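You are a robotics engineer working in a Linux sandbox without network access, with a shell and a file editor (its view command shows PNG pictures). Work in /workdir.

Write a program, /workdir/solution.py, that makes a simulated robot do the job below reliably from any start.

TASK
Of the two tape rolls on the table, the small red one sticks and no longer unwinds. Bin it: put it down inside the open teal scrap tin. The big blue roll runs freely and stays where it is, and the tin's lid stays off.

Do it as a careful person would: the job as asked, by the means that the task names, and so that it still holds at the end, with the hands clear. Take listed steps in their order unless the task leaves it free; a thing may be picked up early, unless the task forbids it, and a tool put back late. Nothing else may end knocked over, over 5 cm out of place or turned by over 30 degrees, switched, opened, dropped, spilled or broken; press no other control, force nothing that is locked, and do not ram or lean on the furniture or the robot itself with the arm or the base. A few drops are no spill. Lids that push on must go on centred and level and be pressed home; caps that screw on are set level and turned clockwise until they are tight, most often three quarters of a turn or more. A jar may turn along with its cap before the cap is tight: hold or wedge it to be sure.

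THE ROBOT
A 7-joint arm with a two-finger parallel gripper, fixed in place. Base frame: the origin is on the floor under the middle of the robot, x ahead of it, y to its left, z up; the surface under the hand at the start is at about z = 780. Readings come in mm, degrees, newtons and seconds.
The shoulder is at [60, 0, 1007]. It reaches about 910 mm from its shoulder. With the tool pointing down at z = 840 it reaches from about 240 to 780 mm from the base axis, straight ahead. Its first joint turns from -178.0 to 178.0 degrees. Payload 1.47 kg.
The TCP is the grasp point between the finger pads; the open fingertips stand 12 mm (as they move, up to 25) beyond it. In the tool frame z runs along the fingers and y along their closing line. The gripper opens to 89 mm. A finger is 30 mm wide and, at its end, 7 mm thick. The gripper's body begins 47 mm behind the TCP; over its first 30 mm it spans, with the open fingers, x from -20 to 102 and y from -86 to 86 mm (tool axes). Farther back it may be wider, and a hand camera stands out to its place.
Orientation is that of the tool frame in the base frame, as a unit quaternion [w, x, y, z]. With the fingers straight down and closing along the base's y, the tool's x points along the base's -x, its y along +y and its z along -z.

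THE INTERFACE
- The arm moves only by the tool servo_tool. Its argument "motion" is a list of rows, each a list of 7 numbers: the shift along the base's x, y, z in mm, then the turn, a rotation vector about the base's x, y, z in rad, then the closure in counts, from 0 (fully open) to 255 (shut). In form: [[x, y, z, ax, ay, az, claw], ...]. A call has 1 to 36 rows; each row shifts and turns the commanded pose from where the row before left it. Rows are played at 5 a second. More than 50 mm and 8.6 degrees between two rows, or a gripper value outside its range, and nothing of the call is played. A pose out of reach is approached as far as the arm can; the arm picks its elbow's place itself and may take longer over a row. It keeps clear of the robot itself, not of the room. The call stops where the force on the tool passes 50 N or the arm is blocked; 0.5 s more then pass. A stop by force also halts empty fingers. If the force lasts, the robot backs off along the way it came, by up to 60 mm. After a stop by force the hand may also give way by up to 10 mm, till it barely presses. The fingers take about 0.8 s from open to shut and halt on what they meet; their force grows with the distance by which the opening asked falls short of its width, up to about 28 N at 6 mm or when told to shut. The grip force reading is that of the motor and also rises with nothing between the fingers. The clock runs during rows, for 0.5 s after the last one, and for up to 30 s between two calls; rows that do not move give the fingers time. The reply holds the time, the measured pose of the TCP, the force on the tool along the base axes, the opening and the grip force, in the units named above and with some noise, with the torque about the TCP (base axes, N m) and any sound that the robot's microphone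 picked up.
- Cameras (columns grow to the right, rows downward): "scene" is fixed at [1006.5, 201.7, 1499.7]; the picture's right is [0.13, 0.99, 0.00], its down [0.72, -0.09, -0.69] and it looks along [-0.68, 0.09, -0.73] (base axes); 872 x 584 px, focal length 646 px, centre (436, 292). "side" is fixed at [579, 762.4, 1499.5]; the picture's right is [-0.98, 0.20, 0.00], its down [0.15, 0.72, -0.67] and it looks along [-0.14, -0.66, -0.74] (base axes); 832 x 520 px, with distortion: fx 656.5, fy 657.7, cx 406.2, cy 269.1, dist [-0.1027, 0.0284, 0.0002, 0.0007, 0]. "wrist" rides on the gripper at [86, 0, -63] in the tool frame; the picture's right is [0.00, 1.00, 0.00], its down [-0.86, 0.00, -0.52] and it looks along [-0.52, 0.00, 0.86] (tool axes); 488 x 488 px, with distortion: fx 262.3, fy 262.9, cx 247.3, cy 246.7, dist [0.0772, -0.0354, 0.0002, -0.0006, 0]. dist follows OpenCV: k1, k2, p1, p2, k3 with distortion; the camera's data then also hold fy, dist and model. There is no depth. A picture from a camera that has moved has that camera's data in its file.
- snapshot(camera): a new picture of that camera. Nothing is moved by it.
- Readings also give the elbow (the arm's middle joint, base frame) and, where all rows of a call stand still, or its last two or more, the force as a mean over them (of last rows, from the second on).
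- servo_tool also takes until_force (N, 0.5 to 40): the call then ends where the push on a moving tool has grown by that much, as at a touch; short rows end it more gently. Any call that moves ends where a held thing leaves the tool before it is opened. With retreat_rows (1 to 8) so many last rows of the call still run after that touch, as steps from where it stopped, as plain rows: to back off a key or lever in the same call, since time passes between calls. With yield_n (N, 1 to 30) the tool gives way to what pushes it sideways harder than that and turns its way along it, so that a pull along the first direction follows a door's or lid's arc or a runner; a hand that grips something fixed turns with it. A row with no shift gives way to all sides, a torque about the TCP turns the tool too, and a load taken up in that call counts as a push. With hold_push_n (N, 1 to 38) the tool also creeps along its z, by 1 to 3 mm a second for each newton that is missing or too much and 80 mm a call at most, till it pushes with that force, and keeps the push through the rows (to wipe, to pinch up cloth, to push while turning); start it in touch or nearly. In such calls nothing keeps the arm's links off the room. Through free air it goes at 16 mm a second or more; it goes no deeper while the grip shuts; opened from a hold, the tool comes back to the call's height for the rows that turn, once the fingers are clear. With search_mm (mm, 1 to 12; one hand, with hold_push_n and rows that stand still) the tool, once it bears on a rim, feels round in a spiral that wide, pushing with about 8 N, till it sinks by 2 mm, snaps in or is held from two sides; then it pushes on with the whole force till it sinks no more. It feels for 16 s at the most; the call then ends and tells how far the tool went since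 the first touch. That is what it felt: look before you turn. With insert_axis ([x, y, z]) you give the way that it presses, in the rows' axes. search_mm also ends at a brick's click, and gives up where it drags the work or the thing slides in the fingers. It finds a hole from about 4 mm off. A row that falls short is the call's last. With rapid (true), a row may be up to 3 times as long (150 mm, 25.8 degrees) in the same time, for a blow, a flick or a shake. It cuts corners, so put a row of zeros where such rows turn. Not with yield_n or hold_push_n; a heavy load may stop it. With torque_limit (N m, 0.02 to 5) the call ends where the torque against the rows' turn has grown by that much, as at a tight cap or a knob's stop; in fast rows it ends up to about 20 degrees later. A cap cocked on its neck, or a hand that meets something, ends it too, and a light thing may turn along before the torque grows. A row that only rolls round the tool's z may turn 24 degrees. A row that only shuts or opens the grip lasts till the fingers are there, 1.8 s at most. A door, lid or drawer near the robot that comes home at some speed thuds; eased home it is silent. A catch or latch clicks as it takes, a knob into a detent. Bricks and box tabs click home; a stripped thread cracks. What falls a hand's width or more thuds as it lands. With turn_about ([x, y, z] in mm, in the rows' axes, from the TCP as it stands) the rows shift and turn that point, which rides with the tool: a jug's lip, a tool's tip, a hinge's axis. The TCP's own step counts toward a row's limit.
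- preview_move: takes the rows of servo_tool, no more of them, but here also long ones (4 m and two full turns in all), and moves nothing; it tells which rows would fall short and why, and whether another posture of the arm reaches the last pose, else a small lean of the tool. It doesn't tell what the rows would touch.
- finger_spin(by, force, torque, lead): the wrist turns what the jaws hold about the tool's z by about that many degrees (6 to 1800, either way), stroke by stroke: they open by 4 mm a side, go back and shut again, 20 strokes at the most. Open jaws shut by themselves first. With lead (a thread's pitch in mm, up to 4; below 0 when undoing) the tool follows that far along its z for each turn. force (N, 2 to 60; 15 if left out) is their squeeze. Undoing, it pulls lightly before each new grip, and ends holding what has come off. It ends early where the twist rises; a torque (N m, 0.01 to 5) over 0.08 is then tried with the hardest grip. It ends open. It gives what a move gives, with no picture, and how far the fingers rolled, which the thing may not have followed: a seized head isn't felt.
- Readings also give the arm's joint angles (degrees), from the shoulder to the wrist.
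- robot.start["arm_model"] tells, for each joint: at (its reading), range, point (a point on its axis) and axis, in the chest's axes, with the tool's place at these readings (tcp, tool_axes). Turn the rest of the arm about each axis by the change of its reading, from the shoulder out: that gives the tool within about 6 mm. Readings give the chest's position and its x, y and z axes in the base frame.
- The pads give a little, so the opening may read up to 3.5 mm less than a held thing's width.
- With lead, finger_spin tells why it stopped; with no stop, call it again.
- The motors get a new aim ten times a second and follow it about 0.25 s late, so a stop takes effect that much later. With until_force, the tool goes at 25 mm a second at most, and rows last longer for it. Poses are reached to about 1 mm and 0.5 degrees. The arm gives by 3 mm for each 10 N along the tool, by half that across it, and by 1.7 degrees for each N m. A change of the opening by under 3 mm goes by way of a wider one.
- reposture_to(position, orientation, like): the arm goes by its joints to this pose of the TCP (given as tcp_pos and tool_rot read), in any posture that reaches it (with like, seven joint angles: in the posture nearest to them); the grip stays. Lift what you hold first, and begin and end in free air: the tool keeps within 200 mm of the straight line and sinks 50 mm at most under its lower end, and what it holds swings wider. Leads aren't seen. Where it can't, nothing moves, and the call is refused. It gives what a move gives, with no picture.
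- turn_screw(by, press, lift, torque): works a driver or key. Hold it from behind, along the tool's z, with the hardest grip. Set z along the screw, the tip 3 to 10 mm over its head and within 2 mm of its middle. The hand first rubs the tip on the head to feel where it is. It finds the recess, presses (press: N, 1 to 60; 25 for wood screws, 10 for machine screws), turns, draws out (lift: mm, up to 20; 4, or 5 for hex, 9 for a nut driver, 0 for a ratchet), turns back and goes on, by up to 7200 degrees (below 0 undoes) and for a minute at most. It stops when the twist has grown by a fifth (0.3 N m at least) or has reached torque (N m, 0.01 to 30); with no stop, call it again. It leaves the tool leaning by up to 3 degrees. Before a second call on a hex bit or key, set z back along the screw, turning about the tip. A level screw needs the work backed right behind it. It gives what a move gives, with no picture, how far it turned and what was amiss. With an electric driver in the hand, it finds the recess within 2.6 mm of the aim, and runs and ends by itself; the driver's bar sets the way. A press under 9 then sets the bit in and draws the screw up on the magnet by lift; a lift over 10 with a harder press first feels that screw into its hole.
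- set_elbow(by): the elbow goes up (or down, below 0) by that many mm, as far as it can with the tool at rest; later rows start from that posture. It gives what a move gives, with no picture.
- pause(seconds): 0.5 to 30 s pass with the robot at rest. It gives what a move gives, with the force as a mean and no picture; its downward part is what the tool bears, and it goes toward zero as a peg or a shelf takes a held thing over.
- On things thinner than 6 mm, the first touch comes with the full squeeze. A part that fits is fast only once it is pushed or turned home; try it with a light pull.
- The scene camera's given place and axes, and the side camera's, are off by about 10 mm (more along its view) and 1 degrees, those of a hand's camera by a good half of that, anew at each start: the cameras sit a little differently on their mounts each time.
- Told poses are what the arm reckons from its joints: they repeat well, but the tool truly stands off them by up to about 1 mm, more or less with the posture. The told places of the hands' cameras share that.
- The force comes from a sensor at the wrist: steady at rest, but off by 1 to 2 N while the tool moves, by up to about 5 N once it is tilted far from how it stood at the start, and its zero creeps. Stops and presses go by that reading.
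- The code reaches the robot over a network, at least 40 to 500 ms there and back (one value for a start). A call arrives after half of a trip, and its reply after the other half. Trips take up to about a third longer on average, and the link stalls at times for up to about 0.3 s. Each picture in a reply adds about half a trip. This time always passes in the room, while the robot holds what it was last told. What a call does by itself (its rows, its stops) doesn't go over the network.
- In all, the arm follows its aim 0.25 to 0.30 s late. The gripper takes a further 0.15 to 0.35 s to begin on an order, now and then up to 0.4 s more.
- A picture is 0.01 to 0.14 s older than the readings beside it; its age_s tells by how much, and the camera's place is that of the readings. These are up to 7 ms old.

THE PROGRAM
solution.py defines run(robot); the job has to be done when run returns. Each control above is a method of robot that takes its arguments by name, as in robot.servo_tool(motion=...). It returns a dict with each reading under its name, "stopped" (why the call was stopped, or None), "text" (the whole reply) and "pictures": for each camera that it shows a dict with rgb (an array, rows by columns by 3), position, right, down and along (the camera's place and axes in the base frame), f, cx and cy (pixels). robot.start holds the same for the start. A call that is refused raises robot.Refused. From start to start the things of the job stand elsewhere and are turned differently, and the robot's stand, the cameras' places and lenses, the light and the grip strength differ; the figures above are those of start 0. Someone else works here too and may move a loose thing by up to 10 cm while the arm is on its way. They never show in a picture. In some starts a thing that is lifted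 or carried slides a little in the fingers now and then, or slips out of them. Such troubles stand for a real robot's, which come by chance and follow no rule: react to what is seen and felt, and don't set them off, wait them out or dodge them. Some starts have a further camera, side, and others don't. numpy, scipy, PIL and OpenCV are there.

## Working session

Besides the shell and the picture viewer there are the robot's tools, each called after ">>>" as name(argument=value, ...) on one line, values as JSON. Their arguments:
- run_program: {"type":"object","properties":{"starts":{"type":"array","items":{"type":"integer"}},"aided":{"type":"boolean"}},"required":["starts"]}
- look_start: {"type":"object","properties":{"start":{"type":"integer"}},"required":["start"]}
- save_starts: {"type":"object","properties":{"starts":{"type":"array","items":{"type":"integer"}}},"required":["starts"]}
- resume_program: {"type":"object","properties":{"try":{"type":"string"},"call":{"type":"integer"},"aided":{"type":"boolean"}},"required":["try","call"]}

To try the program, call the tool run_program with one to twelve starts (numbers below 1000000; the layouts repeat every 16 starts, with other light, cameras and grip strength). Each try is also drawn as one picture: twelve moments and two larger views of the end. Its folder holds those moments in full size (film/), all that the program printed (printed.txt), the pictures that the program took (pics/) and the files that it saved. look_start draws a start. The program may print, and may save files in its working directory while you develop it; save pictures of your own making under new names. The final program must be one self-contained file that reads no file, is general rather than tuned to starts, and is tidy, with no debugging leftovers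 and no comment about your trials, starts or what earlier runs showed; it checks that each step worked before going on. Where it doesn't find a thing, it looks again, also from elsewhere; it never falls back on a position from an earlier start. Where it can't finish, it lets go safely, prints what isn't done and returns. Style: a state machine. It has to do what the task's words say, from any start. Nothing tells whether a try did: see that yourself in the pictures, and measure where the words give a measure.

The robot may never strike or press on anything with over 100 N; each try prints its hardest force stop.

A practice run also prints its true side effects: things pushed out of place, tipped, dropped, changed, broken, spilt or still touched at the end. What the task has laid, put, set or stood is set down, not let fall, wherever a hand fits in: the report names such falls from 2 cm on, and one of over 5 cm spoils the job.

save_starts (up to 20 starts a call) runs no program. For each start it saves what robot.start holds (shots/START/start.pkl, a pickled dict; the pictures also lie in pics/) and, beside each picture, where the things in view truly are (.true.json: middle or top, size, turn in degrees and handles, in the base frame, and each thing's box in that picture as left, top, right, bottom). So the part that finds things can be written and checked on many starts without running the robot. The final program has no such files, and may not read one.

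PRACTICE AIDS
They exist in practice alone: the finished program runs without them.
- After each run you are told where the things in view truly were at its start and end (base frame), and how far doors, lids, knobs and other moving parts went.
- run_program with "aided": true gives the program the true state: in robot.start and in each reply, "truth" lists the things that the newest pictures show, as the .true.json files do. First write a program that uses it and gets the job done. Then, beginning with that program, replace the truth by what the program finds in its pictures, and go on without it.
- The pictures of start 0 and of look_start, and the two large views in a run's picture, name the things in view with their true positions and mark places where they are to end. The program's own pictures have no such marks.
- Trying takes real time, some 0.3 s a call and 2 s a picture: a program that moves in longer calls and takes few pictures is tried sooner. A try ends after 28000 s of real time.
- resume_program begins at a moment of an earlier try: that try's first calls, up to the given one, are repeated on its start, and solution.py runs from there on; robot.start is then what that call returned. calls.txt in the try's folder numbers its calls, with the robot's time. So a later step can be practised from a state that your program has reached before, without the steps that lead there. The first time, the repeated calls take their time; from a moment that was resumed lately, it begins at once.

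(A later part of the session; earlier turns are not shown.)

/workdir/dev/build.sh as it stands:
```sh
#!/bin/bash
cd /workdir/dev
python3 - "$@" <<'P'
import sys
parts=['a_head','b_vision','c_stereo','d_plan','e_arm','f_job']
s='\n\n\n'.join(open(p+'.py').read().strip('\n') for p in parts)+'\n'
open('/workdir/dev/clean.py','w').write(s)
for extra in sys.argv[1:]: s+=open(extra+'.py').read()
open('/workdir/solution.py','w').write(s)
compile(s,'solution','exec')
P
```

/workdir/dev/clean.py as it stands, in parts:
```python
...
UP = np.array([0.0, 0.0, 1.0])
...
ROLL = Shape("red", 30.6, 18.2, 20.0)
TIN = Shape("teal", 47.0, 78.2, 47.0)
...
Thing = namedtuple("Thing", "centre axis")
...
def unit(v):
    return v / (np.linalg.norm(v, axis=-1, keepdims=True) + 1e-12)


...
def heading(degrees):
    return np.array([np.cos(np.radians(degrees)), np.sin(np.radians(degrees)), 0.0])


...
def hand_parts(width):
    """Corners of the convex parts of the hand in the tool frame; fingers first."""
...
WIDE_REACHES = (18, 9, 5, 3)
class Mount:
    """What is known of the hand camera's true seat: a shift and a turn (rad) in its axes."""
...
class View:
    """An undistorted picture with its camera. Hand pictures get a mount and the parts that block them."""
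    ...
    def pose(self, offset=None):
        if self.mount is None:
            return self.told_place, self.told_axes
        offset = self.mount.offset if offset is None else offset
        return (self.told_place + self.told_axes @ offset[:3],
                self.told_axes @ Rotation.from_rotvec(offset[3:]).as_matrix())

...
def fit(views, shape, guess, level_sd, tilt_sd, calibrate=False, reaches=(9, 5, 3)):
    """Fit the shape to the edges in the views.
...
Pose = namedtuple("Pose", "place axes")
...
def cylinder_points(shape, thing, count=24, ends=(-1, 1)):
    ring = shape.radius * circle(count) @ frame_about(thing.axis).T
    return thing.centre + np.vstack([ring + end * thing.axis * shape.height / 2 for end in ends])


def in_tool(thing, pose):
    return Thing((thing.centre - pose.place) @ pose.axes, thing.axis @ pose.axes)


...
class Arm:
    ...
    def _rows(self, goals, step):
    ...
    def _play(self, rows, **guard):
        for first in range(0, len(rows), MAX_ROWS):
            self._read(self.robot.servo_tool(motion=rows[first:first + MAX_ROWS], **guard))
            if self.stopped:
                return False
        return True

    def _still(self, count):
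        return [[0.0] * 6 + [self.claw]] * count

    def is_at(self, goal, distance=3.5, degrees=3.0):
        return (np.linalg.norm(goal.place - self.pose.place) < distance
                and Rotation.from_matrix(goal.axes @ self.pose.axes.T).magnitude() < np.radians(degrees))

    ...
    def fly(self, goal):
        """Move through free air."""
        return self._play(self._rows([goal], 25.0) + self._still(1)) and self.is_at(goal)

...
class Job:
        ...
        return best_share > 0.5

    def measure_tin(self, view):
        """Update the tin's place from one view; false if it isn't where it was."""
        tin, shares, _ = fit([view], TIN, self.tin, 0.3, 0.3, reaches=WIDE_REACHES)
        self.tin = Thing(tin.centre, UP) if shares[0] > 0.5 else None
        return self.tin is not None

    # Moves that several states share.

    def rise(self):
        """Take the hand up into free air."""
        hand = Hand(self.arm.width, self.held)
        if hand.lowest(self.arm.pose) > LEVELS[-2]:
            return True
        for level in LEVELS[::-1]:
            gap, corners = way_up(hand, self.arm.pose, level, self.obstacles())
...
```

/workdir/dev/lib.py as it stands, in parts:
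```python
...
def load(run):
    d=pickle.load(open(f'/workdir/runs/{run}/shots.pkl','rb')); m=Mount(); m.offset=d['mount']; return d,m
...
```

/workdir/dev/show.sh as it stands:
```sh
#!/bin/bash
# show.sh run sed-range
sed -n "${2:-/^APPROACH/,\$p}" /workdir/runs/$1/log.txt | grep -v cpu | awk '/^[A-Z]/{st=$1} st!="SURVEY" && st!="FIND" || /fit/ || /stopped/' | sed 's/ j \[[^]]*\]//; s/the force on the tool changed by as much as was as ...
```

```bash
cd /workdir/dev; ./build.sh; md5sum ../solution.py; tac ../runs/024_start45/log.txt | awk '/^LIFT/{print; exit} {print}' | tac | grep -v cpu | cut -c1-210 | head -28; echo; ./show.sh 024_start46 '/^LIFT/,$p' | cut -c1-170 | head -40
```

```text
f7ee9c2eb5c82d7816ee1f3c6aed79b6  ../solution.py
LIFT
  #99 servo 5 G t 204.9 [486.5, -380.0, 838.2] F [-0.7, -0.6, -0.5] w 15.7 24.7 j [ -60   22   14  118 -136    3  130]  
  #100 snap wrist [('insul', [507.0, -367.0, 811.0], 1), ('scrap', [602.0, -281.0, 820.0], 0)]
   held [-13.3 -22.7  22.4] [ 72.  -1. -69.] base [ 506.4 -368.1  812.6] [100]
CARRY
  #101 preview every row is in reach
  #102 servo 8 G t 210.6 [468.8, -362.7, 911.4] F [-1.4, 0.0, 0.0] w 15.7 25.2 j [ -37    8  -14  128 -103   -6   99]  
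  #103 servo 7 - t 212.7 [587.2, -290.3, 919.1] F [0.0, -0.6, 1.9] w 15.7 24.5 j [ -37   16    0  115 -110   -6  107]  
   placing lean 23 spin -1 roll [ 0.   8.5 20.5] slope 27 low 5.0
RECOVER
  #104 servo 11 G t 217.4 [584.6, -290.2, 1018.7] F [-0.7, -0.8, -0.2] w 15.7 24.9 j [-63   2  33 129 -14   4  15]  
CARRY
  #105 preview every row is in reach
  #106 servo 6 - t 221.3 [586.6, -288.5, 914.6] F [-0.7, -0.7, 0.1] w 15.7 25.0 j [ -34   17   -4  115 -110   -6  107]  
  #107 servo 1 G t 222.1 [586.1, -289.7, 915.8] F [-0.7, -0.7, 0.2] w 15.7 24.8 j [ -34   16   -4  116 -110   -6  107]  
  #108 servo 11 G t 225.3 [599.8, -291.2, 919.3] F [-0.5, -0.3, -0.3] w 15.7 24.9 j [-50  20  26 109 -32  37  24]  
   placing lean 23 spin -1 roll [ 0.   8.5 20.5] slope 27 low 5.0
AIM
  #109 snap wrist [('insul', [604.0, -273.0, 888.0], 24), ('scrap', [602.0, -281.0, 820.0], 0)]
   fit teal [ 602.7 -281.4  817.3] d [-1.   0.6  0. ] ax [  0   0 100] sh [89] 
  #110 servo 1 G t 226.2 [597.0, -291.1, 919.0] F [-0.7, -0.4, -0.1] w 15.7 24.9 j [-50  19  26 109 -32  37  24]  
   held [-13.2 -22.8  23.2] [ 69.  -1. -72.] base [ 601.9 -273.6  889. ] [100]
LOWER
  #111 servo 27 G t 232.3 [597.3, -290.5, 840.8] F [-0.7, -0.2, -0.2] w 15.7 25.2 j [-45  26  19 112 -42  28  33]  
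RELEASE
  #112 servo 5 - t 234.2 [597.4, -290.5, 840.9] F [-0.7, -0.3, 0.0] w 22.4 0.1 j [-45  26  19 112 -42  28  33]  
  #113 servo 3 G t 235.5 [597.2, -291.0, 846.2] F [-0.6, -0.2, -0.1] w 22.4 0.0 j [-45  26  20 112 -41  28  32]  
  #114 servo 5 - t 237.7 [597.5, -290.8, 846.4] F [-0.8, -0.3, 0.0] w 32.3 0.0 j [-45  26  20 112 -41  28  32]  

LIFT
  #57 servo 5 G t 124.8 [689.1, 191.4, 836.0] F [0.1, 0.9, -0.5] w 16.3 28.2  
  #58  [('insul', [699.0, 171.0, 808.0], 5), ('scrap', [650.0, 541.0, 820.0], 0)]
   held [-14.   21.9  28.8] [ 64.   8. -77.] base [699.5 171.3 804.5] [100]
CARRY
  #59 preview every row is in reach
  #60 servo 9 G t 130.7 [689.4, 191.3, 917.6] F [0.0, 0.9, -0.3] w 16.3 27.7  
  #61 servo 16 - t 134.6 [634.4, 560.3, 920.6] F [0.4, 0.8, -0.5] w 16.3 28.5  
  #62 servo 1 G t 135.6 [634.4, 559.2, 920.9] F [0.0, 1.2, -0.8] w 16.3 28.2  
  #63 servo 10 G t 138.2 [645.3, 553.1, 925.7] F [-0.2, 0.7, 0.1] w 16.3 27.8  
   placing lean 27 spin 31 roll [-2.2 -3.9 18.4] slope 24 low 6.5
AIM
  #64  [('insul', [648.0, 537.0, 894.0], 21), ('scrap', [650.0, 541.0, 820.0], 0)]
   fit teal [649.7 543.  819.2] d [-1.2  0.5 -0. ] ax [  0   0 100] sh [49] 
   held [-13.8  23.   28.9] [ 61.   8. -79.] base [648.6 538.3 889.3] [99]
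LOOK_AROUND
  #66 servo 14 G t 145.0 [609.7, 517.9, 1046.5] F [-0.1, 0.5, -0.2] w 16.3 27.5  
  #67 servo 22 - t 150.1 [124.5, 389.1, 1099.1] F [-0.3, 0.4, -0.1] w 16.3 27.8  
   fit teal [389.8 636.1 818.2] d [ 2.4 13.7 -0.9] ax [ -1  -1 100] sh [11  9  1  8 16] [ 1.3  3.6  0.1 -0.2  0.6 -0.2]
LOOK_AROUND
  #80 servo 16 - t 170.4 [335.9, 283.8, 1099.8] F [-0.2, 0.3, -0.2] w 16.3 28.3  
   fit teal [650.2 541.6 820.7] d [0.  3.4 1.6] ax [ -1  -1 100] sh [88 89 86 77 92] [ 1.2  3.6  1.2 -0.1  0.7 -0.2]
CARRY
  #93 preview every row is in reach
  #94 servo 11 - t 198.6 [636.4, 556.6, 918.5] F [-0.2, 1.2, -0.6] w 16.3 27.6  
  #95 servo 1 G t 199.5 [637.6, 555.1, 920.2] F [0.1, 0.7, -0.6] w 16.3 28.0  
  #96 servo 8 G t 201.8 [644.0, 550.8, 924.8] F [-0.3, 1.1, -0.3] w 16.3 27.9  
   placing lean 27 spin 31 roll [ 0.  -8.5 16.7] slope 19 low 8.4
AIM
  #97  [('insul', [648.0, 534.0, 894.0], 18), ('scrap', [650.0, 541.0, 820.0], 0)]
   fit teal [649.7 543.2 820.6] d [-0.5  1.6 -0. ] ax [  0   0 100] sh [38] 
  #98 servo 1 G t 203.1 [647.0, 549.9, 925.5] F [0.1, 0.4, -0.1] w 16.3 28.0  
   held [-14.   22.8  30.4] [ 62.   7. -78.] base [651.9 533.4 888.8] [100]
LOWER
  #99 servo 27 G t 209.2 [647.2, 549.9, 846.9] F [-0.3, 0.8, -0.4] w 16.3 27.6  
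RELEASE
  #100 servo 5 - t 211.4 [647.3, 549.9, 847.2] F [-0.1, 1.1, 0.1] w 23.2 0.0  
  #101 servo 3 G t 212.7 [647.5, 550.1, 851.9] F [-0.1, 0.8, 0.3] w 23.2 0.1  
  #102 servo 5 - t 214.9 [647.6, 550.0, 851.7] F [-0.3, 1.1, 0.3] w 31.9 0.0  
  #103 servo 15 G t 218.6 [645.3, 550.0, 925.0] F [-0.2, 0.5, -0.1] w 32.5 0.0  
```

```bash
cd /workdir/dev; cat > t_rim.py <<'E'
import pickle,glob,sys
from multiprocessing import Pool
exec(open('clean.py').read())
def one(f):
    d=pickle.load(open(f,'rb')); out=[]; rng=np.random.default_rng(len(f)+sum(map(ord,f)))
    for n,st,pic,last,truth in d['shots']:
        if st!='AIM' or not truth: continue
        T={t['name']:t for t in truth}
        if 'scrap tin' not in T or 'insulating tape' not in T: continue
        w,x,y,z=last['tool_rot']; pose=Pose(np.array(last['tcp_pos']),Rotation.from_quat([x,y,z,w]).as_matrix())
        m=Mount(); m.offset=d['mount']; parts=hand_parts(last['grip_width'])[:7]
        v=View(pic,m,parts); c=np.array(T['insulating tape']['centre'])
        best=max((fit([v],ROLL,Thing(c,pose.axes@unit(np.array(a,float))),20.,20.,reaches=WIDE_REACHES) for a in ((.6,0,-.8),(.8,0,-.6),(0,1,0))),key=lambda r:r[1][0])
        if best[1][0]<.6: continue
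        v=View(pic,m,parts+[cylinder_points(ROLL,in_tool(best[0],pose))])
        tin=np.array(T['scrap tin']['centre'])-[0,0,.5]
        for r in [0,0]+[8,15,25,40,60,90]*3:
            off=(r or 1.5)*heading(rng.uniform(0,360))
            t,sh,_=fit([v],TIN,Thing(tin+off,UP),.3,.3,reaches=WIDE_REACHES)
            out.append((r,sh[0],np.linalg.norm((t.centre-tin-off)[:2]),np.linalg.norm((t.centre-tin)[:2])))
    return out
fs=[f for p in ('016','017','018','019','021','022','024') for f in glob.glob(f'../runs/{p}_*/shots.pkl')]
with Pool(6) as p: R=np.array(sum(p.map(one,fs),[]))
np.save('rim.npy',R)
ok=R[R[:,0]==0]; print(len(ok),'true: low shares',np.sort(ok[:,1])[:14].round(2),'moves',ok[np.argsort(ok[:,1])[:14],2].round(1),'max err',ok[:,3].max().round(1))
bad=R[(R[:,0]>0)&(R[:,3]>4)]; print(len(bad),'wrong fits')
for th in (.2,.25,.3,.35,.4,.5): print(th,'wrong accepted',(bad[:,1]>th).sum(),'with move<4:',((bad[:,1]>th)&(bad[:,2]<4)).sum(),'true rejected',(ok[:,1]<=th).sum())
E
OMP_NUM_THREADS=1 timeout 550 python3 t_rim.py
```

```text
94 true: low shares [0.36 0.38 0.42 0.42 0.42 0.42 0.47 0.47 0.49 0.49 0.49 0.49 0.49 0.53] moves [2.7 1.  1.8 1.4 2.4 2.3 1.9 1.7 1.4 1.3 3.9 1.3 1.  2.1] max err 2.6
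491 wrong fits
0.2 wrong accepted 31 with move<4: 8 true rejected 0
0.25 wrong accepted 11 with move<4: 3 true rejected 0
0.3 wrong accepted 2 with move<4: 0 true rejected 0
0.35 wrong accepted 0 with move<4: 0 true rejected 0
0.4 wrong accepted 0 with move<4: 0 true rejected 2
0.5 wrong accepted 0 with move<4: 0 true rejected 13
```

```bash
cd /workdir/dev; cp clean.py passed_023.py; python3 - <<'E'
s=open('f_job.py').read()
old=s[s.index("    def measure_tin"):s.index("    # Moves that several")]
new='''    def measure_tin(self, view):
        """Update the tin's place from one view; false if it isn't there.

        A held roll hides much of it, so less of its outline will do if that lies where it is expected.
        """
        tin, shares, _ = fit([view], TIN, self.tin, 0.3, 0.3, reaches=WIDE_REACHES)
        enough = 0.3 if np.linalg.norm(tin.centre - self.tin.centre) < 4 else 0.5
        self.tin = Thing(tin.centre, UP) if shares[0] > enough else None
        return self.tin is not None

'''
s=s.replace(old,new); open('f_job.py','w').write(s)
s=open('e_arm.py').read()
s=s.replace('''        """Move through free air."""
        return self._play(self._rows([goal], 25.0) + self._still(1)) and self.is_at(goal)''','''        """Move through free air, to about the goal."""
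        return self._play(self._rows([goal], 25.0) + self._still(1)) and self.is_at(goal, 8.0, 5.0)''')
open('e_arm.py','w').write(s)
E
./build.sh; diff passed_023.py ../solution.py; md5sum ../solution.py
```

```text
804,805c804,805
<         """Move through free air."""
<         return self._play(self._rows([goal], 25.0) + self._still(1)) and self.is_at(goal)
---
>         """Move through free air, to about the goal."""
>         return self._play(self._rows([goal], 25.0) + self._still(1)) and self.is_at(goal, 8.0, 5.0)
976c976,979
<         """Update the tin's place from one view; false if it isn't where it was."""
---
>         """Update the tin's place from one view; false if it isn't there.
> 
>         A held roll hides much of it, so less of its outline will do if that lies where it is expected.
>         """
978c981,982
<         self.tin = Thing(tin.centre, UP) if shares[0] > 0.5 else None
---
>         enough = 0.3 if np.linalg.norm(tin.centre - self.tin.centre) < 4 else 0.5
>         self.tin = Thing(tin.centre, UP) if shares[0] > enough else None
d391288b10355e89c4f49953b8772797  ../solution.py
```

>>> run_program(starts=[113,114,115,116,117,118,119,120,121,122,123,124])

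```text
start 113: the program ran to its end; ended at 149 s after 72 calls; force stops 0; side effects: none; picture: runs/025_start113/film.png
truly, at the start (base frame, mm): insulating tape middle [722.0, 339.0, 789.0], turned -160.0 degrees; scrap tin middle [695.0, 503.0, 820.0], turned -52.0 degrees; lid middle [396.0, 566.0, 802.0], turned -45.0 degrees
truly, at the end (base frame, mm): insulating tape middle [690.0, 503.0, 793.0], turned -132.0 degrees; scrap tin middle [695.0, 503.0, 820.0], turned -52.0 degrees; lid middle [396.0, 566.0, 802.0], turned -45.0 degrees; pusher back button middle [912.0, 304.0, 832.0], slid to -0.0 (shut 0.0, open 5.0); stack press button middle [951.0, 266.0, 832.0], slid to -0.0 (shut 0.0, open 5.0)
truly, parts that move: pusher back button slides from 0 (shut) to 5 (open) mm: -0 at the start, -0 to -0 on the way, -0 at the end; stack press button slides from 0 (shut) to 5 (open) mm: -0 at the start, -0 to -0 on the way, -0 at the end; cell call button slides from 0 (shut) to 5 (open) mm: -0 at the start, -0 to -0 on the way, -0 at the end; clamp switch turns from -45 (shut) to 45 (open) degrees: -45 at the start, -45 to -45 on the way, -45 at the end; middle cupboard right door turns from 0 (shut) to 110 (open) degrees: 0 at the start, 0 to 0 on the way, 0 at the end; stack pusher slides from 90 (shut) to -500 (open) mm: 0 at the start, 0 to 0 on the way, 0 at the end; hold-down clamp slides from 0 (shut) to 10 (open) mm: -0 at the start, -0 to -0 on the way, -0 at the end
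Done: the red roll lies in the tin.

start 114: the program ran to its end; ended at 165 s after 74 calls; force stops 0; side effects: none; picture: runs/025_start114/film.png
truly, at the start (base frame, mm): insulating tape middle [683.0, 315.0, 789.0], turned 42.0 degrees; scrap tin middle [480.0, 339.0, 820.0], turned -38.0 degrees; lid middle [431.0, 530.0, 802.0], turned -45.0 degrees
truly, at the end (base frame, mm): insulating tape middle [481.0, 327.0, 793.0], turned 130.0 degrees; scrap tin middle [480.0, 339.0, 820.0], turned -38.0 degrees; lid middle [431.0, 530.0, 802.0], turned -45.0 degrees
truly, parts that move: pusher back button slides from 0 (shut) to 5 (open) mm: -0 at the start, -0 to -0 on the way, -0 at the end; stack press button slides from 0 (shut) to 5 (open) mm: -0 at the start, -0 to -0 on the way, -0 at the end; cell call button slides from 0 (shut) to 5 (open) mm: -0 at the start, -0 to -0 on the way, -0 at the end; clamp switch turns from -45 (shut) to 45 (open) degrees: -45 at the start, -45 to -45 on the way, -45 at the end; middle cupboard right door turns from 0 (shut) to 110 (open) degrees: 0 at the start, 0 to 0 on the way, 0 at the end; middle cupboard left door turns from 0 (shut) to 110 (open) degrees: 0 at the start, 0 to 0 on the way, 0 at the end
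Done: the red roll lies in the tin.

start 115: the program ran to its end; ended at 111 s after 51 calls; force stops 0; side effects: none; picture: runs/025_start115/film.png
truly, at the start (base frame, mm): insulating tape middle [626.0, 317.0, 791.0], turned -65.0 degrees; scrap tin middle [393.0, 226.0, 820.0], turned 48.0 degrees
truly, at the end (base frame, mm): insulating tape middle [384.0, 218.0, 793.0], turned -55.0 degrees; scrap tin middle [393.0, 227.0, 820.0], turned 48.0 degrees; masking tape middle [629.0, 106.0, 792.0], turned -45.0 degrees; pusher back button middle [700.0, 304.0, 832.0], slid to -0.0 (shut 0.0, open 5.0); stack press button middle [739.0, 265.0, 832.0], slid to -0.0 (shut 0.0, open 5.0)
truly, parts that move: pusher back button slides from 0 (shut) to 5 (open) mm: -0 at the start, -0 to -0 on the way, -0 at the end; stack press button slides from 0 (shut) to 5 (open) mm: -0 at the start, -0 to -0 on the way, -0 at the end; cell call button slides from 0 (shut) to 5 (open) mm: -0 at the start, -0 to -0 on the way, -0 at the end; clamp switch turns from -45 (shut) to 45 (open) degrees: -45 at the start, -45 to -45 on the way, -45 at the end
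Done: the red roll lies in the tin.

start 116: the program ran to its end; ended at 118 s after 53 calls; force stops 0; side effects: none; picture: runs/025_start116/film.png
truly, at the start (base frame, mm): insulating tape middle [724.0, 156.0, 789.0], turned -161.0 degrees; scrap tin middle [616.0, 429.0, 820.0], turned 37.0 degrees
truly, at the end (base frame, mm): insulating tape middle [611.0, 422.0, 793.0], turned -155.0 degrees; scrap tin middle [616.0, 429.0, 820.0], turned 37.0 degrees; lid middle [431.0, 601.0, 802.0], turned -45.0 degrees; masking tape middle [846.0, 267.0, 792.0], turned -45.0 degrees
truly, parts that move: pusher back button slides from 0 (shut) to 5 (open) mm: -0 at the start, -0 to -0 on the way, -0 at the end; stack press button slides from 0 (shut) to 5 (open) mm: -0 at the start, -0 to -0 on the way, -0 at the end; cell call button slides from 0 (shut) to 5 (open) mm: -0 at the start, -0 to -0 on the way, -0 at the end; clamp switch turns from -45 (shut) to 45 (open) degrees: -45 at the start, -45 to -45 on the way, -45 at the end; middle cupboard right door turns from 0 (shut) to 110 (open) degrees: 0 at the start, 0 to 0 on the way, 0 at the end; main switch turns from -90 (shut) to 0 (open) degrees: 0 at the start, 0 to 0 on the way, 0 at the end
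Done: the red roll lies in the tin.

start 117: the program ran to its end; ended at 111 s after 51 calls; force stops 0; side effects: none; picture: runs/025_start117/film.png
truly, at the start (base frame, mm): insulating tape middle [633.0, 385.0, 789.0], turned -170.0 degrees; scrap tin middle [478.0, 335.0, 820.0], turned 136.0 degrees
truly, at the end (base frame, mm): insulating tape middle [467.0, 339.0, 793.0], turned -168.0 degrees; scrap tin middle [478.0, 335.0, 820.0], turned 136.0 degrees; lid middle [431.0, 531.0, 802.0], turned -45.0 degrees
truly, parts that move: pusher back button slides from 0 (shut) to 5 (open) mm: -0 at the start, -0 to -0 on the way, -0 at the end; stack press button slides from 0 (shut) to 5 (open) mm: -0 at the start, -0 to -0 on the way, -0 at the end; cell call button slides from 0 (shut) to 5 (open) mm: -0 at the start, -0 to -0 on the way, -0 at the end; middle cupboard left door turns from 0 (shut) to 110 (open) degrees: 0 at the start, 0 to 0 on the way, 0 at the end
Done: the red roll lies in the tin.

start 118: the program ran to its end; ended at 98 s after 51 calls; force stops 0; side effects: none; picture: runs/025_start118/film.png
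truly, at the start (base frame, mm): insulating tape middle [723.0, 279.0, 789.0], turned -174.0 degrees; scrap tin middle [584.0, 355.0, 820.0], turned -123.0 degrees; lid middle [431.0, 601.0, 802.0], turned -45.0 degrees
truly, at the end (base frame, mm): insulating tape middle [573.0, 357.0, 793.0], turned -170.0 degrees; scrap tin middle [584.0, 355.0, 820.0], turned -123.0 degrees; lid middle [431.0, 601.0, 802.0], turned -45.0 degrees
truly, parts that move: pusher back button slides from 0 (shut) to 5 (open) mm: -0 at the start, -0 to -0 on the way, -0 at the end; stack press button slides from 0 (shut) to 5 (open) mm: -0 at the start, -0 to -0 on the way, -0 at the end; cell call button slides from 0 (shut) to 5 (open) mm: -0 at the start, -0 to -0 on the way, -0 at the end; clamp switch turns from -45 (shut) to 45 (open) degrees: -45 at the start, -45 to -45 on the way, -45 at the end; middle cupboard right door turns from 0 (shut) to 110 (open) degrees: 0 at the start, 0 to 0 on the way, 0 at the end
Done: the red roll lies in the tin.

start 119: the program ran to its end; ended at 104 s after 53 calls; force stops 0; side effects: none; picture: runs/025_start119/film.png
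truly, at the start (base frame, mm): insulating tape middle [727.0, 368.0, 789.0], turned 119.0 degrees; scrap tin middle [615.0, 184.0, 820.0], turned -5.0 degrees
truly, at the end (base frame, mm): insulating tape middle [607.0, 176.0, 793.0], turned 120.0 degrees; scrap tin middle [615.0, 184.0, 820.0], turned -5.0 degrees; lid middle [396.0, 495.0, 802.0], turned -45.0 degrees; masking tape middle [842.0, 35.0, 792.0], turned -45.0 degrees
truly, parts that move: pusher back button slides from 0 (shut) to 5 (open) mm: -0 at the start, -0 to -0 on the way, -0 at the end; stack press button slides from 0 (shut) to 5 (open) mm: -0 at the start, -0 to -0 on the way, -0 at the end; cell call button slides from 0 (shut) to 5 (open) mm: -0 at the start, -0 to -0 on the way, -0 at the end; clamp switch turns from -45 (shut) to 45 (open) degrees: -45 at the start, -45 to -45 on the way, -45 at the end; stack pusher slides from 90 (shut) to -500 (open) mm: 0 at the start, 0 to 0 on the way, 0 at the end; middle cupboard right door turns from 0 (shut) to 110 (open) degrees: 0 at the start, 0 to 0 on the way, 0 at the end
Done: the red roll lies in the tin.

start 120: the program ran to its end; ended at 99 s after 51 calls; force stops 0; side effects: none; picture: runs/025_start120/film.png
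truly, at the start (base frame, mm): insulating tape middle [294.0, 692.0, 789.0], turned -5.0 degrees; scrap tin middle [342.0, 817.0, 820.0], turned 56.0 degrees
truly, at the end (base frame, mm): insulating tape middle [332.0, 825.0, 793.0], turned -72.0 degrees; scrap tin middle [342.0, 817.0, 820.0], turned 56.0 degrees; masking tape middle [492.0, 720.0, 792.0], turned 0.0 degrees; pusher back button middle [480.0, 910.0, 832.0], slid to -0.0 (shut 0.0, open 5.0); stack press button middle [535.0, 910.0, 832.0], slid to -0.0 (shut 0.0, open 5.0); cell call button middle [590.0, 910.0, 832.0], slid to -0.0 (shut 0.0, open 5.0); lid middle [-70.0, 730.0, 802.0], turned 0.0 degrees
truly, parts that move: pusher back button slides from 0 (shut) to 5 (open) mm: -0 at the start, -0 to -0 on the way, -0 at the end; stack press button slides from 0 (shut) to 5 (open) mm: -0 at the start, -0 to -0 on the way, -0 at the end; cell call button slides from 0 (shut) to 5 (open) mm: -0 at the start, -0 to -0 on the way, -0 at the end; middle cupboard right door turns from 0 (shut) to 110 (open) degrees: 0 at the start, 0 to 0 on the way, 0 at the end; clamp switch turns from -45 (shut) to 45 (open) degrees: -45 at the start, -45 to -45 on the way, -45 at the end
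Done: the red roll lies in the tin.

start 121: the program ran to its end; ended at 129 s after 58 calls; force stops 0; side effects: none; picture: runs/025_start121/film.png
truly, at the start (base frame, mm): insulating tape middle [693.0, 526.0, 789.0], turned 179.0 degrees; scrap tin middle [626.0, 400.0, 820.0], turned 31.0 degrees
truly, at the end (base frame, mm): insulating tape middle [622.0, 394.0, 793.0], turned -166.0 degrees; scrap tin middle [626.0, 400.0, 820.0], turned 31.0 degrees; lid middle [396.0, 566.0, 802.0], turned -45.0 degrees; masking tape middle [797.0, 217.0, 792.0], turned -45.0 degrees; pusher back button middle [912.0, 304.0, 832.0], slid to -0.0 (shut 0.0, open 5.0)
truly, parts that move: pusher back button slides from 0 (shut) to 5 (open) mm: -0 at the start, -0 to -0 on the way, -0 at the end; stack press button slides from 0 (shut) to 5 (open) mm: -0 at the start, -0 to -0 on the way, -0 at the end; stack pusher slides from 90 (shut) to -500 (open) mm: 0 at the start, 0 to 0 on the way, 0 at the end; hold-down clamp slides from 0 (shut) to 10 (open) mm: -0 at the start, -0 to -0 on the way, -0 at the end; cell call button slides from 0 (shut) to 5 (open) mm: -0 at the start, -0 to -0 on the way, -0 at the end
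Done: the red roll lies in the tin.

start 122: the program ran to its end; ended at 104 s after 52 calls; force stops 0; side effects: none; picture: runs/025_start122/film.png
truly, at the start (base frame, mm): insulating tape middle [633.0, 297.0, 789.0], turned -136.0 degrees; scrap tin middle [591.0, 470.0, 820.0], turned 42.0 degrees
truly, at the end (base frame, mm): insulating tape middle [588.0, 461.0, 793.0], turned -140.0 degrees; scrap tin middle [591.0, 470.0, 820.0], turned 42.0 degrees; lid middle [396.0, 566.0, 802.0], turned -45.0 degrees; masking tape middle [706.0, 126.0, 792.0], turned -45.0 degrees
truly, parts that move: pusher back button slides from 0 (shut) to 5 (open) mm: -0 at the start, -0 to -0 on the way, -0 at the end; stack press button slides from 0 (shut) to 5 (open) mm: -0 at the start, -0 to -0 on the way, -0 at the end; cell call button slides from 0 (shut) to 5 (open) mm: -0 at the start, -0 to -0 on the way, -0 at the end; middle cupboard right door turns from 0 (shut) to 110 (open) degrees: 0 at the start, 0 to 0 on the way, 0 at the end; clamp switch turns from -45 (shut) to 45 (open) degrees: -45 at the start, -45 to -45 on the way, -45 at the end; stack pusher slides from 90 (shut) to -500 (open) mm: 0 at the start, 0 to 0 on the way, 0 at the end
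Done: the red roll lies in the tin.

start 123: the program ran to its end; ended at 211 s after 106 calls; force stops 0; side effects: none; picture: runs/025_start123/film.png
truly, at the start (base frame, mm): insulating tape middle [534.0, 264.0, 789.0], turned -51.0 degrees; scrap tin middle [752.0, 323.0, 820.0], turned 105.0 degrees
truly, at the end (base frame, mm): insulating tape middle [743.0, 319.0, 793.0], turned -34.0 degrees; scrap tin middle [752.0, 323.0, 820.0], turned 105.0 degrees; pusher back button middle [877.0, 340.0, 832.0], slid to -0.0 (shut 0.0, open 5.0); stack press button middle [916.0, 301.0, 832.0], slid to -0.0 (shut 0.0, open 5.0); masking tape middle [864.0, 84.0, 792.0], turned -45.0 degrees; cell call button middle [954.0, 262.0, 832.0], slid to -0.0 (shut 0.0, open 5.0); clamp switch middle [1003.0, 214.0, 838.0], turned to -45.0 degrees (shut -45.0, open 45.0)
truly, parts that move: pusher back button slides from 0 (shut) to 5 (open) mm: -0 at the start, -0 to -0 on the way, -0 at the end; stack press button slides from 0 (shut) to 5 (open) mm: -0 at the start, -0 to -0 on the way, -0 at the end; cell call button slides from 0 (shut) to 5 (open) mm: -0 at the start, -0 to -0 on the way, -0 at the end; clamp switch turns from -45 (shut) to 45 (open) degrees: -45 at the start, -45 to -45 on the way, -45 at the end; middle cupboard right door turns from 0 (shut) to 110 (open) degrees: 0 at the start, 0 to 0 on the way, 0 at the end
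Done: the red roll lies in the tin.

start 124: the program ran to its end; ended at 107 s after 53 calls; force stops 0; side effects: none; picture: runs/025_start124/film.png
truly, at the start (base frame, mm): insulating tape middle [568.0, 378.0, 789.0], turned 168.0 degrees; scrap tin middle [458.0, 494.0, 820.0], turned -144.0 degrees; masking tape middle [649.0, 86.0, 792.0], turned -45.0 degrees
truly, at the end (base frame, mm): insulating tape middle [453.0, 485.0, 793.0], turned 170.0 degrees; scrap tin middle [458.0, 494.0, 820.0], turned -144.0 degrees; lid middle [255.0, 495.0, 802.0], turned -45.0 degrees
truly, parts that move: pusher back button slides from 0 (shut) to 5 (open) mm: -0 at the start, -0 to -0 on the way, -0 at the end; stack press button slides from 0 (shut) to 5 (open) mm: -0 at the start, -0 to -0 on the way, -0 at the end; cell call button slides from 0 (shut) to 5 (open) mm: -0 at the start, -0 to -0 on the way, -0 at the end; stack pusher slides from 90 (shut) to -500 (open) mm: 0 at the start, 0 to 0 on the way, 0 at the end; clamp switch turns from -45 (shut) to 45 (open) degrees: -45 at the start, -45 to -45 on the way, -45 at the end; hold-down clamp slides from 0 (shut) to 10 (open) mm: -0 at the start, -0 to -0 on the way, -0 at the end
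Done: the red roll lies in the tin.
```

>>> run_program(starts=[125,126,127,128,141,142,143,144,136,135,137,131])

```text
start 125: the program ran to its end; ended at 112 s after 53 calls; force stops 0; side effects: none; picture: runs/026_start125/film.png
truly, at the start (base frame, mm): insulating tape middle [489.0, -496.0, 789.0], turned 67.0 degrees; scrap tin middle [603.0, -281.0, 820.0], turned 90.0 degrees; masking tape middle [296.0, -439.0, 792.0], turned -135.0 degrees; pusher back button middle [446.0, -559.0, 832.0], slid to -0.0 (shut 0.0, open 5.0); stack press button middle [407.0, -597.0, 832.0], slid to -0.0 (shut 0.0, open 5.0)
truly, at the end (base frame, mm): insulating tape middle [595.0, -280.0, 793.0], turned 48.0 degrees; scrap tin middle [603.0, -281.0, 820.0], turned 90.0 degrees; lid middle [707.0, -42.0, 802.0], turned -135.0 degrees; masking tape middle [296.0, -439.0, 792.0], turned -135.0 degrees; pusher back button middle [446.0, -559.0, 832.0], slid to -0.0 (shut 0.0, open 5.0); stack press button middle [407.0, -597.0, 832.0], slid to -0.0 (shut 0.0, open 5.0)
truly, parts that move: pusher back button slides from 0 (shut) to 5 (open) mm: -0 at the start, -0 to -0 on the way, -0 at the end; stack press button slides from 0 (shut) to 5 (open) mm: -0 at the start, -0 to -0 on the way, -0 at the end; cell call button slides from 0 (shut) to 5 (open) mm: -0 at the start, -0 to -0 on the way, -0 at the end; clamp switch turns from -45 (shut) to 45 (open) degrees: -45 at the start, -45 to -45 on the way, -45 at the end; stack pusher slides from 90 (shut) to -500 (open) mm: 0 at the start, 0 to 0 on the way, 0 at the end
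Done: the red roll lies in the tin.

start 126: the program ran to its end; ended at 183 s after 74 calls; force stops 0; side effects: none; picture: runs/026_start126/film.png
truly, at the start (base frame, mm): insulating tape middle [658.0, 232.0, 789.0], turned -83.0 degrees; scrap tin middle [650.0, 541.0, 820.0], turned -47.0 degrees
truly, at the end (base frame, mm): insulating tape middle [645.0, 554.0, 793.0], turned -139.0 degrees; scrap tin middle [650.0, 541.0, 820.0], turned -47.0 degrees; lid middle [360.0, 601.0, 802.0], turned -45.0 degrees; pusher back button middle [877.0, 340.0, 832.0], slid to -0.0 (shut 0.0, open 5.0); stack press button middle [916.0, 301.0, 832.0], slid to -0.0 (shut 0.0, open 5.0)
truly, parts that move: pusher back button slides from 0 (shut) to 5 (open) mm: -0 at the start, -0 to -0 on the way, -0 at the end; stack press button slides from 0 (shut) to 5 (open) mm: -0 at the start, -0 to -0 on the way, -0 at the end; cell call button slides from 0 (shut) to 5 (open) mm: -0 at the start, -0 to -0 on the way, -0 at the end; clamp switch turns from -45 (shut) to 45 (open) degrees: -45 at the start, -45 to -45 on the way, -45 at the end; middle cupboard right door turns from 0 (shut) to 110 (open) degrees: 0 at the start, 0 to 0 on the way, 0 at the end; main switch turns from -90 (shut) to 0 (open) degrees: 0 at the start, 0 to 0 on the way, 0 at the end; stack pusher slides from 90 (shut) to -500 (open) mm: 0 at the start, 0 to 0 on the way, 0 at the end; hold-down clamp slides from 0 (shut) to 10 (open) mm: -0 at the start, -0 to -0 on the way, -0 at the end
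Done: the red roll lies in the tin.

start 127: the program ran to its end; ended at 151 s after 73 calls; force stops 0; side effects: none; picture: runs/026_start127/film.png
truly, at the start (base frame, mm): insulating tape middle [802.0, 174.0, 789.0], turned 176.0 degrees; scrap tin middle [687.0, 335.0, 820.0], turned 77.0 degrees; lid middle [396.0, 566.0, 802.0], turned -45.0 degrees
truly, at the end (base frame, mm): insulating tape middle [680.0, 335.0, 793.0], turned 171.0 degrees; scrap tin middle [687.0, 335.0, 820.0], turned 77.0 degrees; pusher back button middle [912.0, 304.0, 832.0], slid to -0.0 (shut 0.0, open 5.0); lid middle [396.0, 566.0, 802.0], turned -45.0 degrees; masking tape middle [868.0, 80.0, 792.0], turned -45.0 degrees; stack press button middle [951.0, 266.0, 832.0], slid to -0.0 (shut 0.0, open 5.0)
truly, parts that move: pusher back button slides from 0 (shut) to 5 (open) mm: -0 at the start, -0 to -0 on the way, -0 at the end; stack press button slides from 0 (shut) to 5 (open) mm: -0 at the start, -0 to -0 on the way, -0 at the end; cell call button slides from 0 (shut) to 5 (open) mm: -0 at the start, -0 to -0 on the way, -0 at the end; clamp switch turns from -45 (shut) to 45 (open) degrees: -45 at the start, -45 to -45 on the way, -45 at the end; main switch turns from -90 (shut) to 0 (open) degrees: 0 at the start, 0 to 0 on the way, 0 at the end; middle cupboard right door turns from 0 (shut) to 110 (open) degrees: 0 at the start, 0 to 0 on the way, 0 at the end
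Done: the red roll lies in the tin.

start 128: the program ran to its end; ended at 106 s after 51 calls; force stops 0; side effects: none; picture: runs/026_start128/film.png
truly, at the start (base frame, mm): insulating tape middle [664.0, 233.0, 789.0], turned -130.0 degrees; scrap tin middle [511.0, 398.0, 820.0], turned 98.0 degrees; lid middle [396.0, 566.0, 802.0], turned -45.0 degrees
truly, at the end (base frame, mm): insulating tape middle [504.0, 399.0, 793.0], turned -95.0 degrees; scrap tin middle [511.0, 398.0, 820.0], turned 98.0 degrees; lid middle [396.0, 566.0, 802.0], turned -45.0 degrees
truly, parts that move: pusher back button slides from 0 (shut) to 5 (open) mm: -0 at the start, -0 to -0 on the way, -0 at the end; stack press button slides from 0 (shut) to 5 (open) mm: -0 at the start, -0 to -0 on the way, -0 at the end; cell call button slides from 0 (shut) to 5 (open) mm: -0 at the start, -0 to -0 on the way, -0 at the end; clamp switch turns from -45 (shut) to 45 (open) degrees: -45 at the start, -45 to -45 on the way, -45 at the end; middle cupboard right door turns from 0 (shut) to 110 (open) degrees: 0 at the start, 0 to 0 on the way, 0 at the end
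Done: the red roll lies in the tin.

start 141: the program ran to its end; ended at 122 s after 52 calls; force stops 0; side effects: none; picture: runs/026_start141/film.png
truly, at the start (base frame, mm): insulating tape middle [489.0, -496.0, 789.0], turned 67.0 degrees; scrap tin middle [603.0, -281.0, 820.0], turned 90.0 degrees; masking tape middle [296.0, -439.0, 792.0], turned -135.0 degrees
truly, at the end (base frame, mm): insulating tape middle [599.0, -273.0, 793.0], turned -30.0 degrees; scrap tin middle [603.0, -281.0, 820.0], turned 90.0 degrees; masking tape middle [296.0, -439.0, 792.0], turned -135.0 degrees; lid middle [707.0, -42.0, 802.0], turned -135.0 degrees; pusher back button middle [446.0, -559.0, 832.0], slid to -0.0 (shut 0.0, open 5.0); stack press button middle [407.0, -597.0, 832.0], slid to -0.0 (shut 0.0, open 5.0)
truly, parts that move: pusher back button slides from 0 (shut) to 5 (open) mm: -0 at the start, -0 to -0 on the way, -0 at the end; stack press button slides from 0 (shut) to 5 (open) mm: -0 at the start, -0 to -0 on the way, -0 at the end; cell call button slides from 0 (shut) to 5 (open) mm: -0 at the start, -0 to -0 on the way, -0 at the end; clamp switch turns from -45 (shut) to 45 (open) degrees: -45 at the start, -45 to -45 on the way, -45 at the end; stack pusher slides from 90 (shut) to -500 (open) mm: 0 at the start, 0 to 0 on the way, 0 at the end
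Done: the red roll lies in the tin.

start 142: the program ran to its end; ended at 117 s after 53 calls; force stops 0; side effects: none; picture: runs/026_start142/film.png
truly, at the start (base frame, mm): insulating tape middle [658.0, 232.0, 789.0], turned -83.0 degrees; scrap tin middle [650.0, 541.0, 820.0], turned -47.0 degrees
truly, at the end (base frame, mm): insulating tape middle [647.0, 540.0, 793.0], turned -49.0 degrees; scrap tin middle [650.0, 541.0, 820.0], turned -47.0 degrees; lid middle [360.0, 601.0, 802.0], turned -45.0 degrees; pusher back button middle [877.0, 340.0, 832.0], slid to -0.0 (shut 0.0, open 5.0); stack press button middle [916.0, 301.0, 832.0], slid to -0.0 (shut 0.0, open 5.0)
truly, parts that move: pusher back button slides from 0 (shut) to 5 (open) mm: -0 at the start, -0 to -0 on the way, -0 at the end; stack press button slides from 0 (shut) to 5 (open) mm: -0 at the start, -0 to -0 on the way, -0 at the end; cell call button slides from 0 (shut) to 5 (open) mm: -0 at the start, -0 to -0 on the way, -0 at the end; clamp switch turns from -45 (shut) to 45 (open) degrees: -45 at the start, -45 to -45 on the way, -45 at the end; middle cupboard right door turns from 0 (shut) to 110 (open) degrees: 0 at the start, 0 to 0 on the way, 0 at the end; main switch turns from -90 (shut) to 0 (open) degrees: 0 at the start, 0 to 0 on the way, 0 at the end; stack pusher slides from 90 (shut) to -500 (open) mm: 0 at the start, 0 to 0 on the way, 0 at the end; hold-down clamp slides from 0 (shut) to 10 (open) mm: -0 at the start, -0 to -0 on the way, -0 at the end
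Done: the red roll lies in the tin.

start 143: the program ran to its end; ended at 155 s after 73 calls; force stops 0; side effects: none; picture: runs/026_start143/film.png
truly, at the start (base frame, mm): insulating tape middle [802.0, 174.0, 789.0], turned 176.0 degrees; scrap tin middle [687.0, 335.0, 820.0], turned 77.0 degrees
truly, at the end (base frame, mm): insulating tape middle [679.0, 333.0, 793.0], turned -152.0 degrees; scrap tin middle [687.0, 335.0, 820.0], turned 77.0 degrees; pusher back button middle [912.0, 304.0, 832.0], slid to -0.0 (shut 0.0, open 5.0); lid middle [396.0, 566.0, 802.0], turned -45.0 degrees; masking tape middle [868.0, 80.0, 792.0], turned -45.0 degrees; stack press button middle [951.0, 266.0, 832.0], slid to -0.0 (shut 0.0, open 5.0)
truly, parts that move: pusher back button slides from 0 (shut) to 5 (open) mm: -0 at the start, -0 to -0 on the way, -0 at the end; stack press button slides from 0 (shut) to 5 (open) mm: -0 at the start, -0 to -0 on the way, -0 at the end; cell call button slides from 0 (shut) to 5 (open) mm: -0 at the start, -0 to -0 on the way, -0 at the end; clamp switch turns from -45 (shut) to 45 (open) degrees: -45 at the start, -45 to -45 on the way, -45 at the end; main switch turns from -90 (shut) to 0 (open) degrees: 0 at the start, 0 to 0 on the way, 0 at the end; middle cupboard right door turns from 0 (shut) to 110 (open) degrees: 0 at the start, 0 to 0 on the way, 0 at the end
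Done: the red roll lies in the tin.

start 144: the program ran to its end; ended at 245 s after 117 calls; force stops 0; side effects: none; picture: runs/026_start144/film.png
truly, at the start (base frame, mm): insulating tape middle [664.0, 233.0, 789.0], turned -131.0 degrees; scrap tin middle [511.0, 398.0, 820.0], turned 98.0 degrees; lid middle [396.0, 566.0, 802.0], turned -45.0 degrees
truly, at the end (base frame, mm): insulating tape middle [504.0, 389.0, 793.0], turned -104.0 degrees; scrap tin middle [511.0, 398.0, 820.0], turned 98.0 degrees; lid middle [396.0, 566.0, 802.0], turned -45.0 degrees
truly, parts that move: pusher back button slides from 0 (shut) to 5 (open) mm: -0 at the start, -0 to -0 on the way, -0 at the end; stack press button slides from 0 (shut) to 5 (open) mm: -0 at the start, -0 to -0 on the way, -0 at the end; cell call button slides from 0 (shut) to 5 (open) mm: -0 at the start, -0 to -0 on the way, -0 at the end; clamp switch turns from -45 (shut) to 45 (open) degrees: -45 at the start, -45 to -45 on the way, -45 at the end; middle cupboard right door turns from 0 (shut) to 110 (open) degrees: 0 at the start, 0 to 0 on the way, 0 at the end
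Done: the red roll lies in the tin.

start 136: the program ran to its end; ended at 95 s after 50 calls; force stops 0; side effects: none; picture: runs/026_start136/film.png
truly, at the start (base frame, mm): insulating tape middle [294.0, 692.0, 789.0], turned -5.0 degrees; scrap tin middle [342.0, 817.0, 820.0], turned 56.0 degrees; lid middle [-70.0, 730.0, 802.0], turned 0.0 degrees
truly, at the end (base frame, mm): insulating tape middle [349.0, 816.0, 793.0], turned -20.0 degrees; scrap tin middle [342.0, 817.0, 820.0], turned 56.0 degrees; masking tape middle [492.0, 720.0, 792.0], turned 0.0 degrees; pusher back button middle [480.0, 910.0, 832.0], slid to -0.0 (shut 0.0, open 5.0); stack press button middle [535.0, 910.0, 832.0], slid to -0.0 (shut 0.0, open 5.0); cell call button middle [590.0, 910.0, 832.0], slid to -0.0 (shut 0.0, open 5.0); lid middle [-70.0, 730.0, 802.0], turned 0.0 degrees
truly, parts that move: pusher back button slides from 0 (shut) to 5 (open) mm: -0 at the start, -0 to -0 on the way, -0 at the end; stack press button slides from 0 (shut) to 5 (open) mm: -0 at the start, -0 to -0 on the way, -0 at the end; cell call button slides from 0 (shut) to 5 (open) mm: -0 at the start, -0 to -0 on the way, -0 at the end; middle cupboard right door turns from 0 (shut) to 110 (open) degrees: 0 at the start, 0 to 0 on the way, 0 at the end; clamp switch turns from -45 (shut) to 45 (open) degrees: -45 at the start, -45 to -45 on the way, -45 at the end
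Done: the red roll lies in the tin.

start 135: the program ran to its end; ended at 114 s after 53 calls; force stops 0; side effects: none; picture: runs/026_start135/film.png
truly, at the start (base frame, mm): insulating tape middle [727.0, 368.0, 789.0], turned 119.0 degrees; scrap tin middle [615.0, 184.0, 820.0], turned -5.0 degrees
truly, at the end (base frame, mm): insulating tape middle [607.0, 178.0, 793.0], turned 105.0 degrees; scrap tin middle [615.0, 184.0, 820.0], turned -5.0 degrees; lid middle [396.0, 495.0, 802.0], turned -45.0 degrees; masking tape middle [842.0, 35.0, 792.0], turned -45.0 degrees
truly, parts that move: pusher back button slides from 0 (shut) to 5 (open) mm: -0 at the start, -0 to -0 on the way, -0 at the end; stack press button slides from 0 (shut) to 5 (open) mm: -0 at the start, -0 to -0 on the way, -0 at the end; cell call button slides from 0 (shut) to 5 (open) mm: -0 at the start, -0 to -0 on the way, -0 at the end; clamp switch turns from -45 (shut) to 45 (open) degrees: -45 at the start, -45 to -45 on the way, -45 at the end; stack pusher slides from 90 (shut) to -500 (open) mm: 0 at the start, 0 to 0 on the way, 0 at the end; middle cupboard right door turns from 0 (shut) to 110 (open) degrees: 0 at the start, 0 to 0 on the way, 0 at the end
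Done: the red roll lies in the tin.

start 137: the program ran to its end; ended at 167 s after 83 calls; force stops 0; side effects: none; picture: runs/026_start137/film.png
truly, at the start (base frame, mm): insulating tape middle [694.0, 525.0, 789.0], turned 179.0 degrees; scrap tin middle [626.0, 400.0, 820.0], turned 31.0 degrees
truly, at the end (base frame, mm): insulating tape middle [624.0, 393.0, 793.0], turned -177.0 degrees; scrap tin middle [626.0, 400.0, 820.0], turned 31.0 degrees; lid middle [396.0, 566.0, 802.0], turned -45.0 degrees; masking tape middle [797.0, 217.0, 792.0], turned -45.0 degrees; pusher back button middle [912.0, 304.0, 832.0], slid to -0.0 (shut 0.0, open 5.0)
truly, parts that move: pusher back button slides from 0 (shut) to 5 (open) mm: -0 at the start, -0 to -0 on the way, -0 at the end; stack pusher slides from 90 (shut) to -500 (open) mm: 0 at the start, 0 to 0 on the way, 0 at the end; hold-down clamp slides from 0 (shut) to 10 (open) mm: -0 at the start, -0 to -0 on the way, -0 at the end; stack press button slides from 0 (shut) to 5 (open) mm: -0 at the start, -0 to -0 on the way, -0 at the end; cell call button slides from 0 (shut) to 5 (open) mm: -0 at the start, -0 to -0 on the way, -0 at the end
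Done: the red roll lies in the tin.

start 131: the program ran to its end; ended at 100 s after 50 calls; force stops 0; side effects: none; picture: runs/026_start131/film.png
truly, at the start (base frame, mm): insulating tape middle [626.0, 317.0, 791.0], turned -65.0 degrees; scrap tin middle [393.0, 226.0, 820.0], turned 48.0 degrees
truly, at the end (base frame, mm): insulating tape middle [389.0, 224.0, 793.0], turned -72.0 degrees; scrap tin middle [393.0, 226.0, 820.0], turned 48.0 degrees; masking tape middle [629.0, 106.0, 792.0], turned -45.0 degrees; pusher back button middle [700.0, 304.0, 832.0], slid to -0.0 (shut 0.0, open 5.0); stack press button middle [739.0, 265.0, 832.0], slid to -0.0 (shut 0.0, open 5.0)
truly, parts that move: pusher back button slides from 0 (shut) to 5 (open) mm: -0 at the start, -0 to -0 on the way, -0 at the end; stack press button slides from 0 (shut) to 5 (open) mm: -0 at the start, -0 to -0 on the way, -0 at the end; cell call button slides from 0 (shut) to 5 (open) mm: -0 at the start, -0 to -0 on the way, -0 at the end; clamp switch turns from -45 (shut) to 45 (open) degrees: -45 at the start, -45 to -45 on the way, -45 at the end; middle cupboard right door turns from 0 (shut) to 110 (open) degrees: 0 at the start, 0 to 0 on the way, 0 at the end
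Done: the red roll lies in the tin.
```

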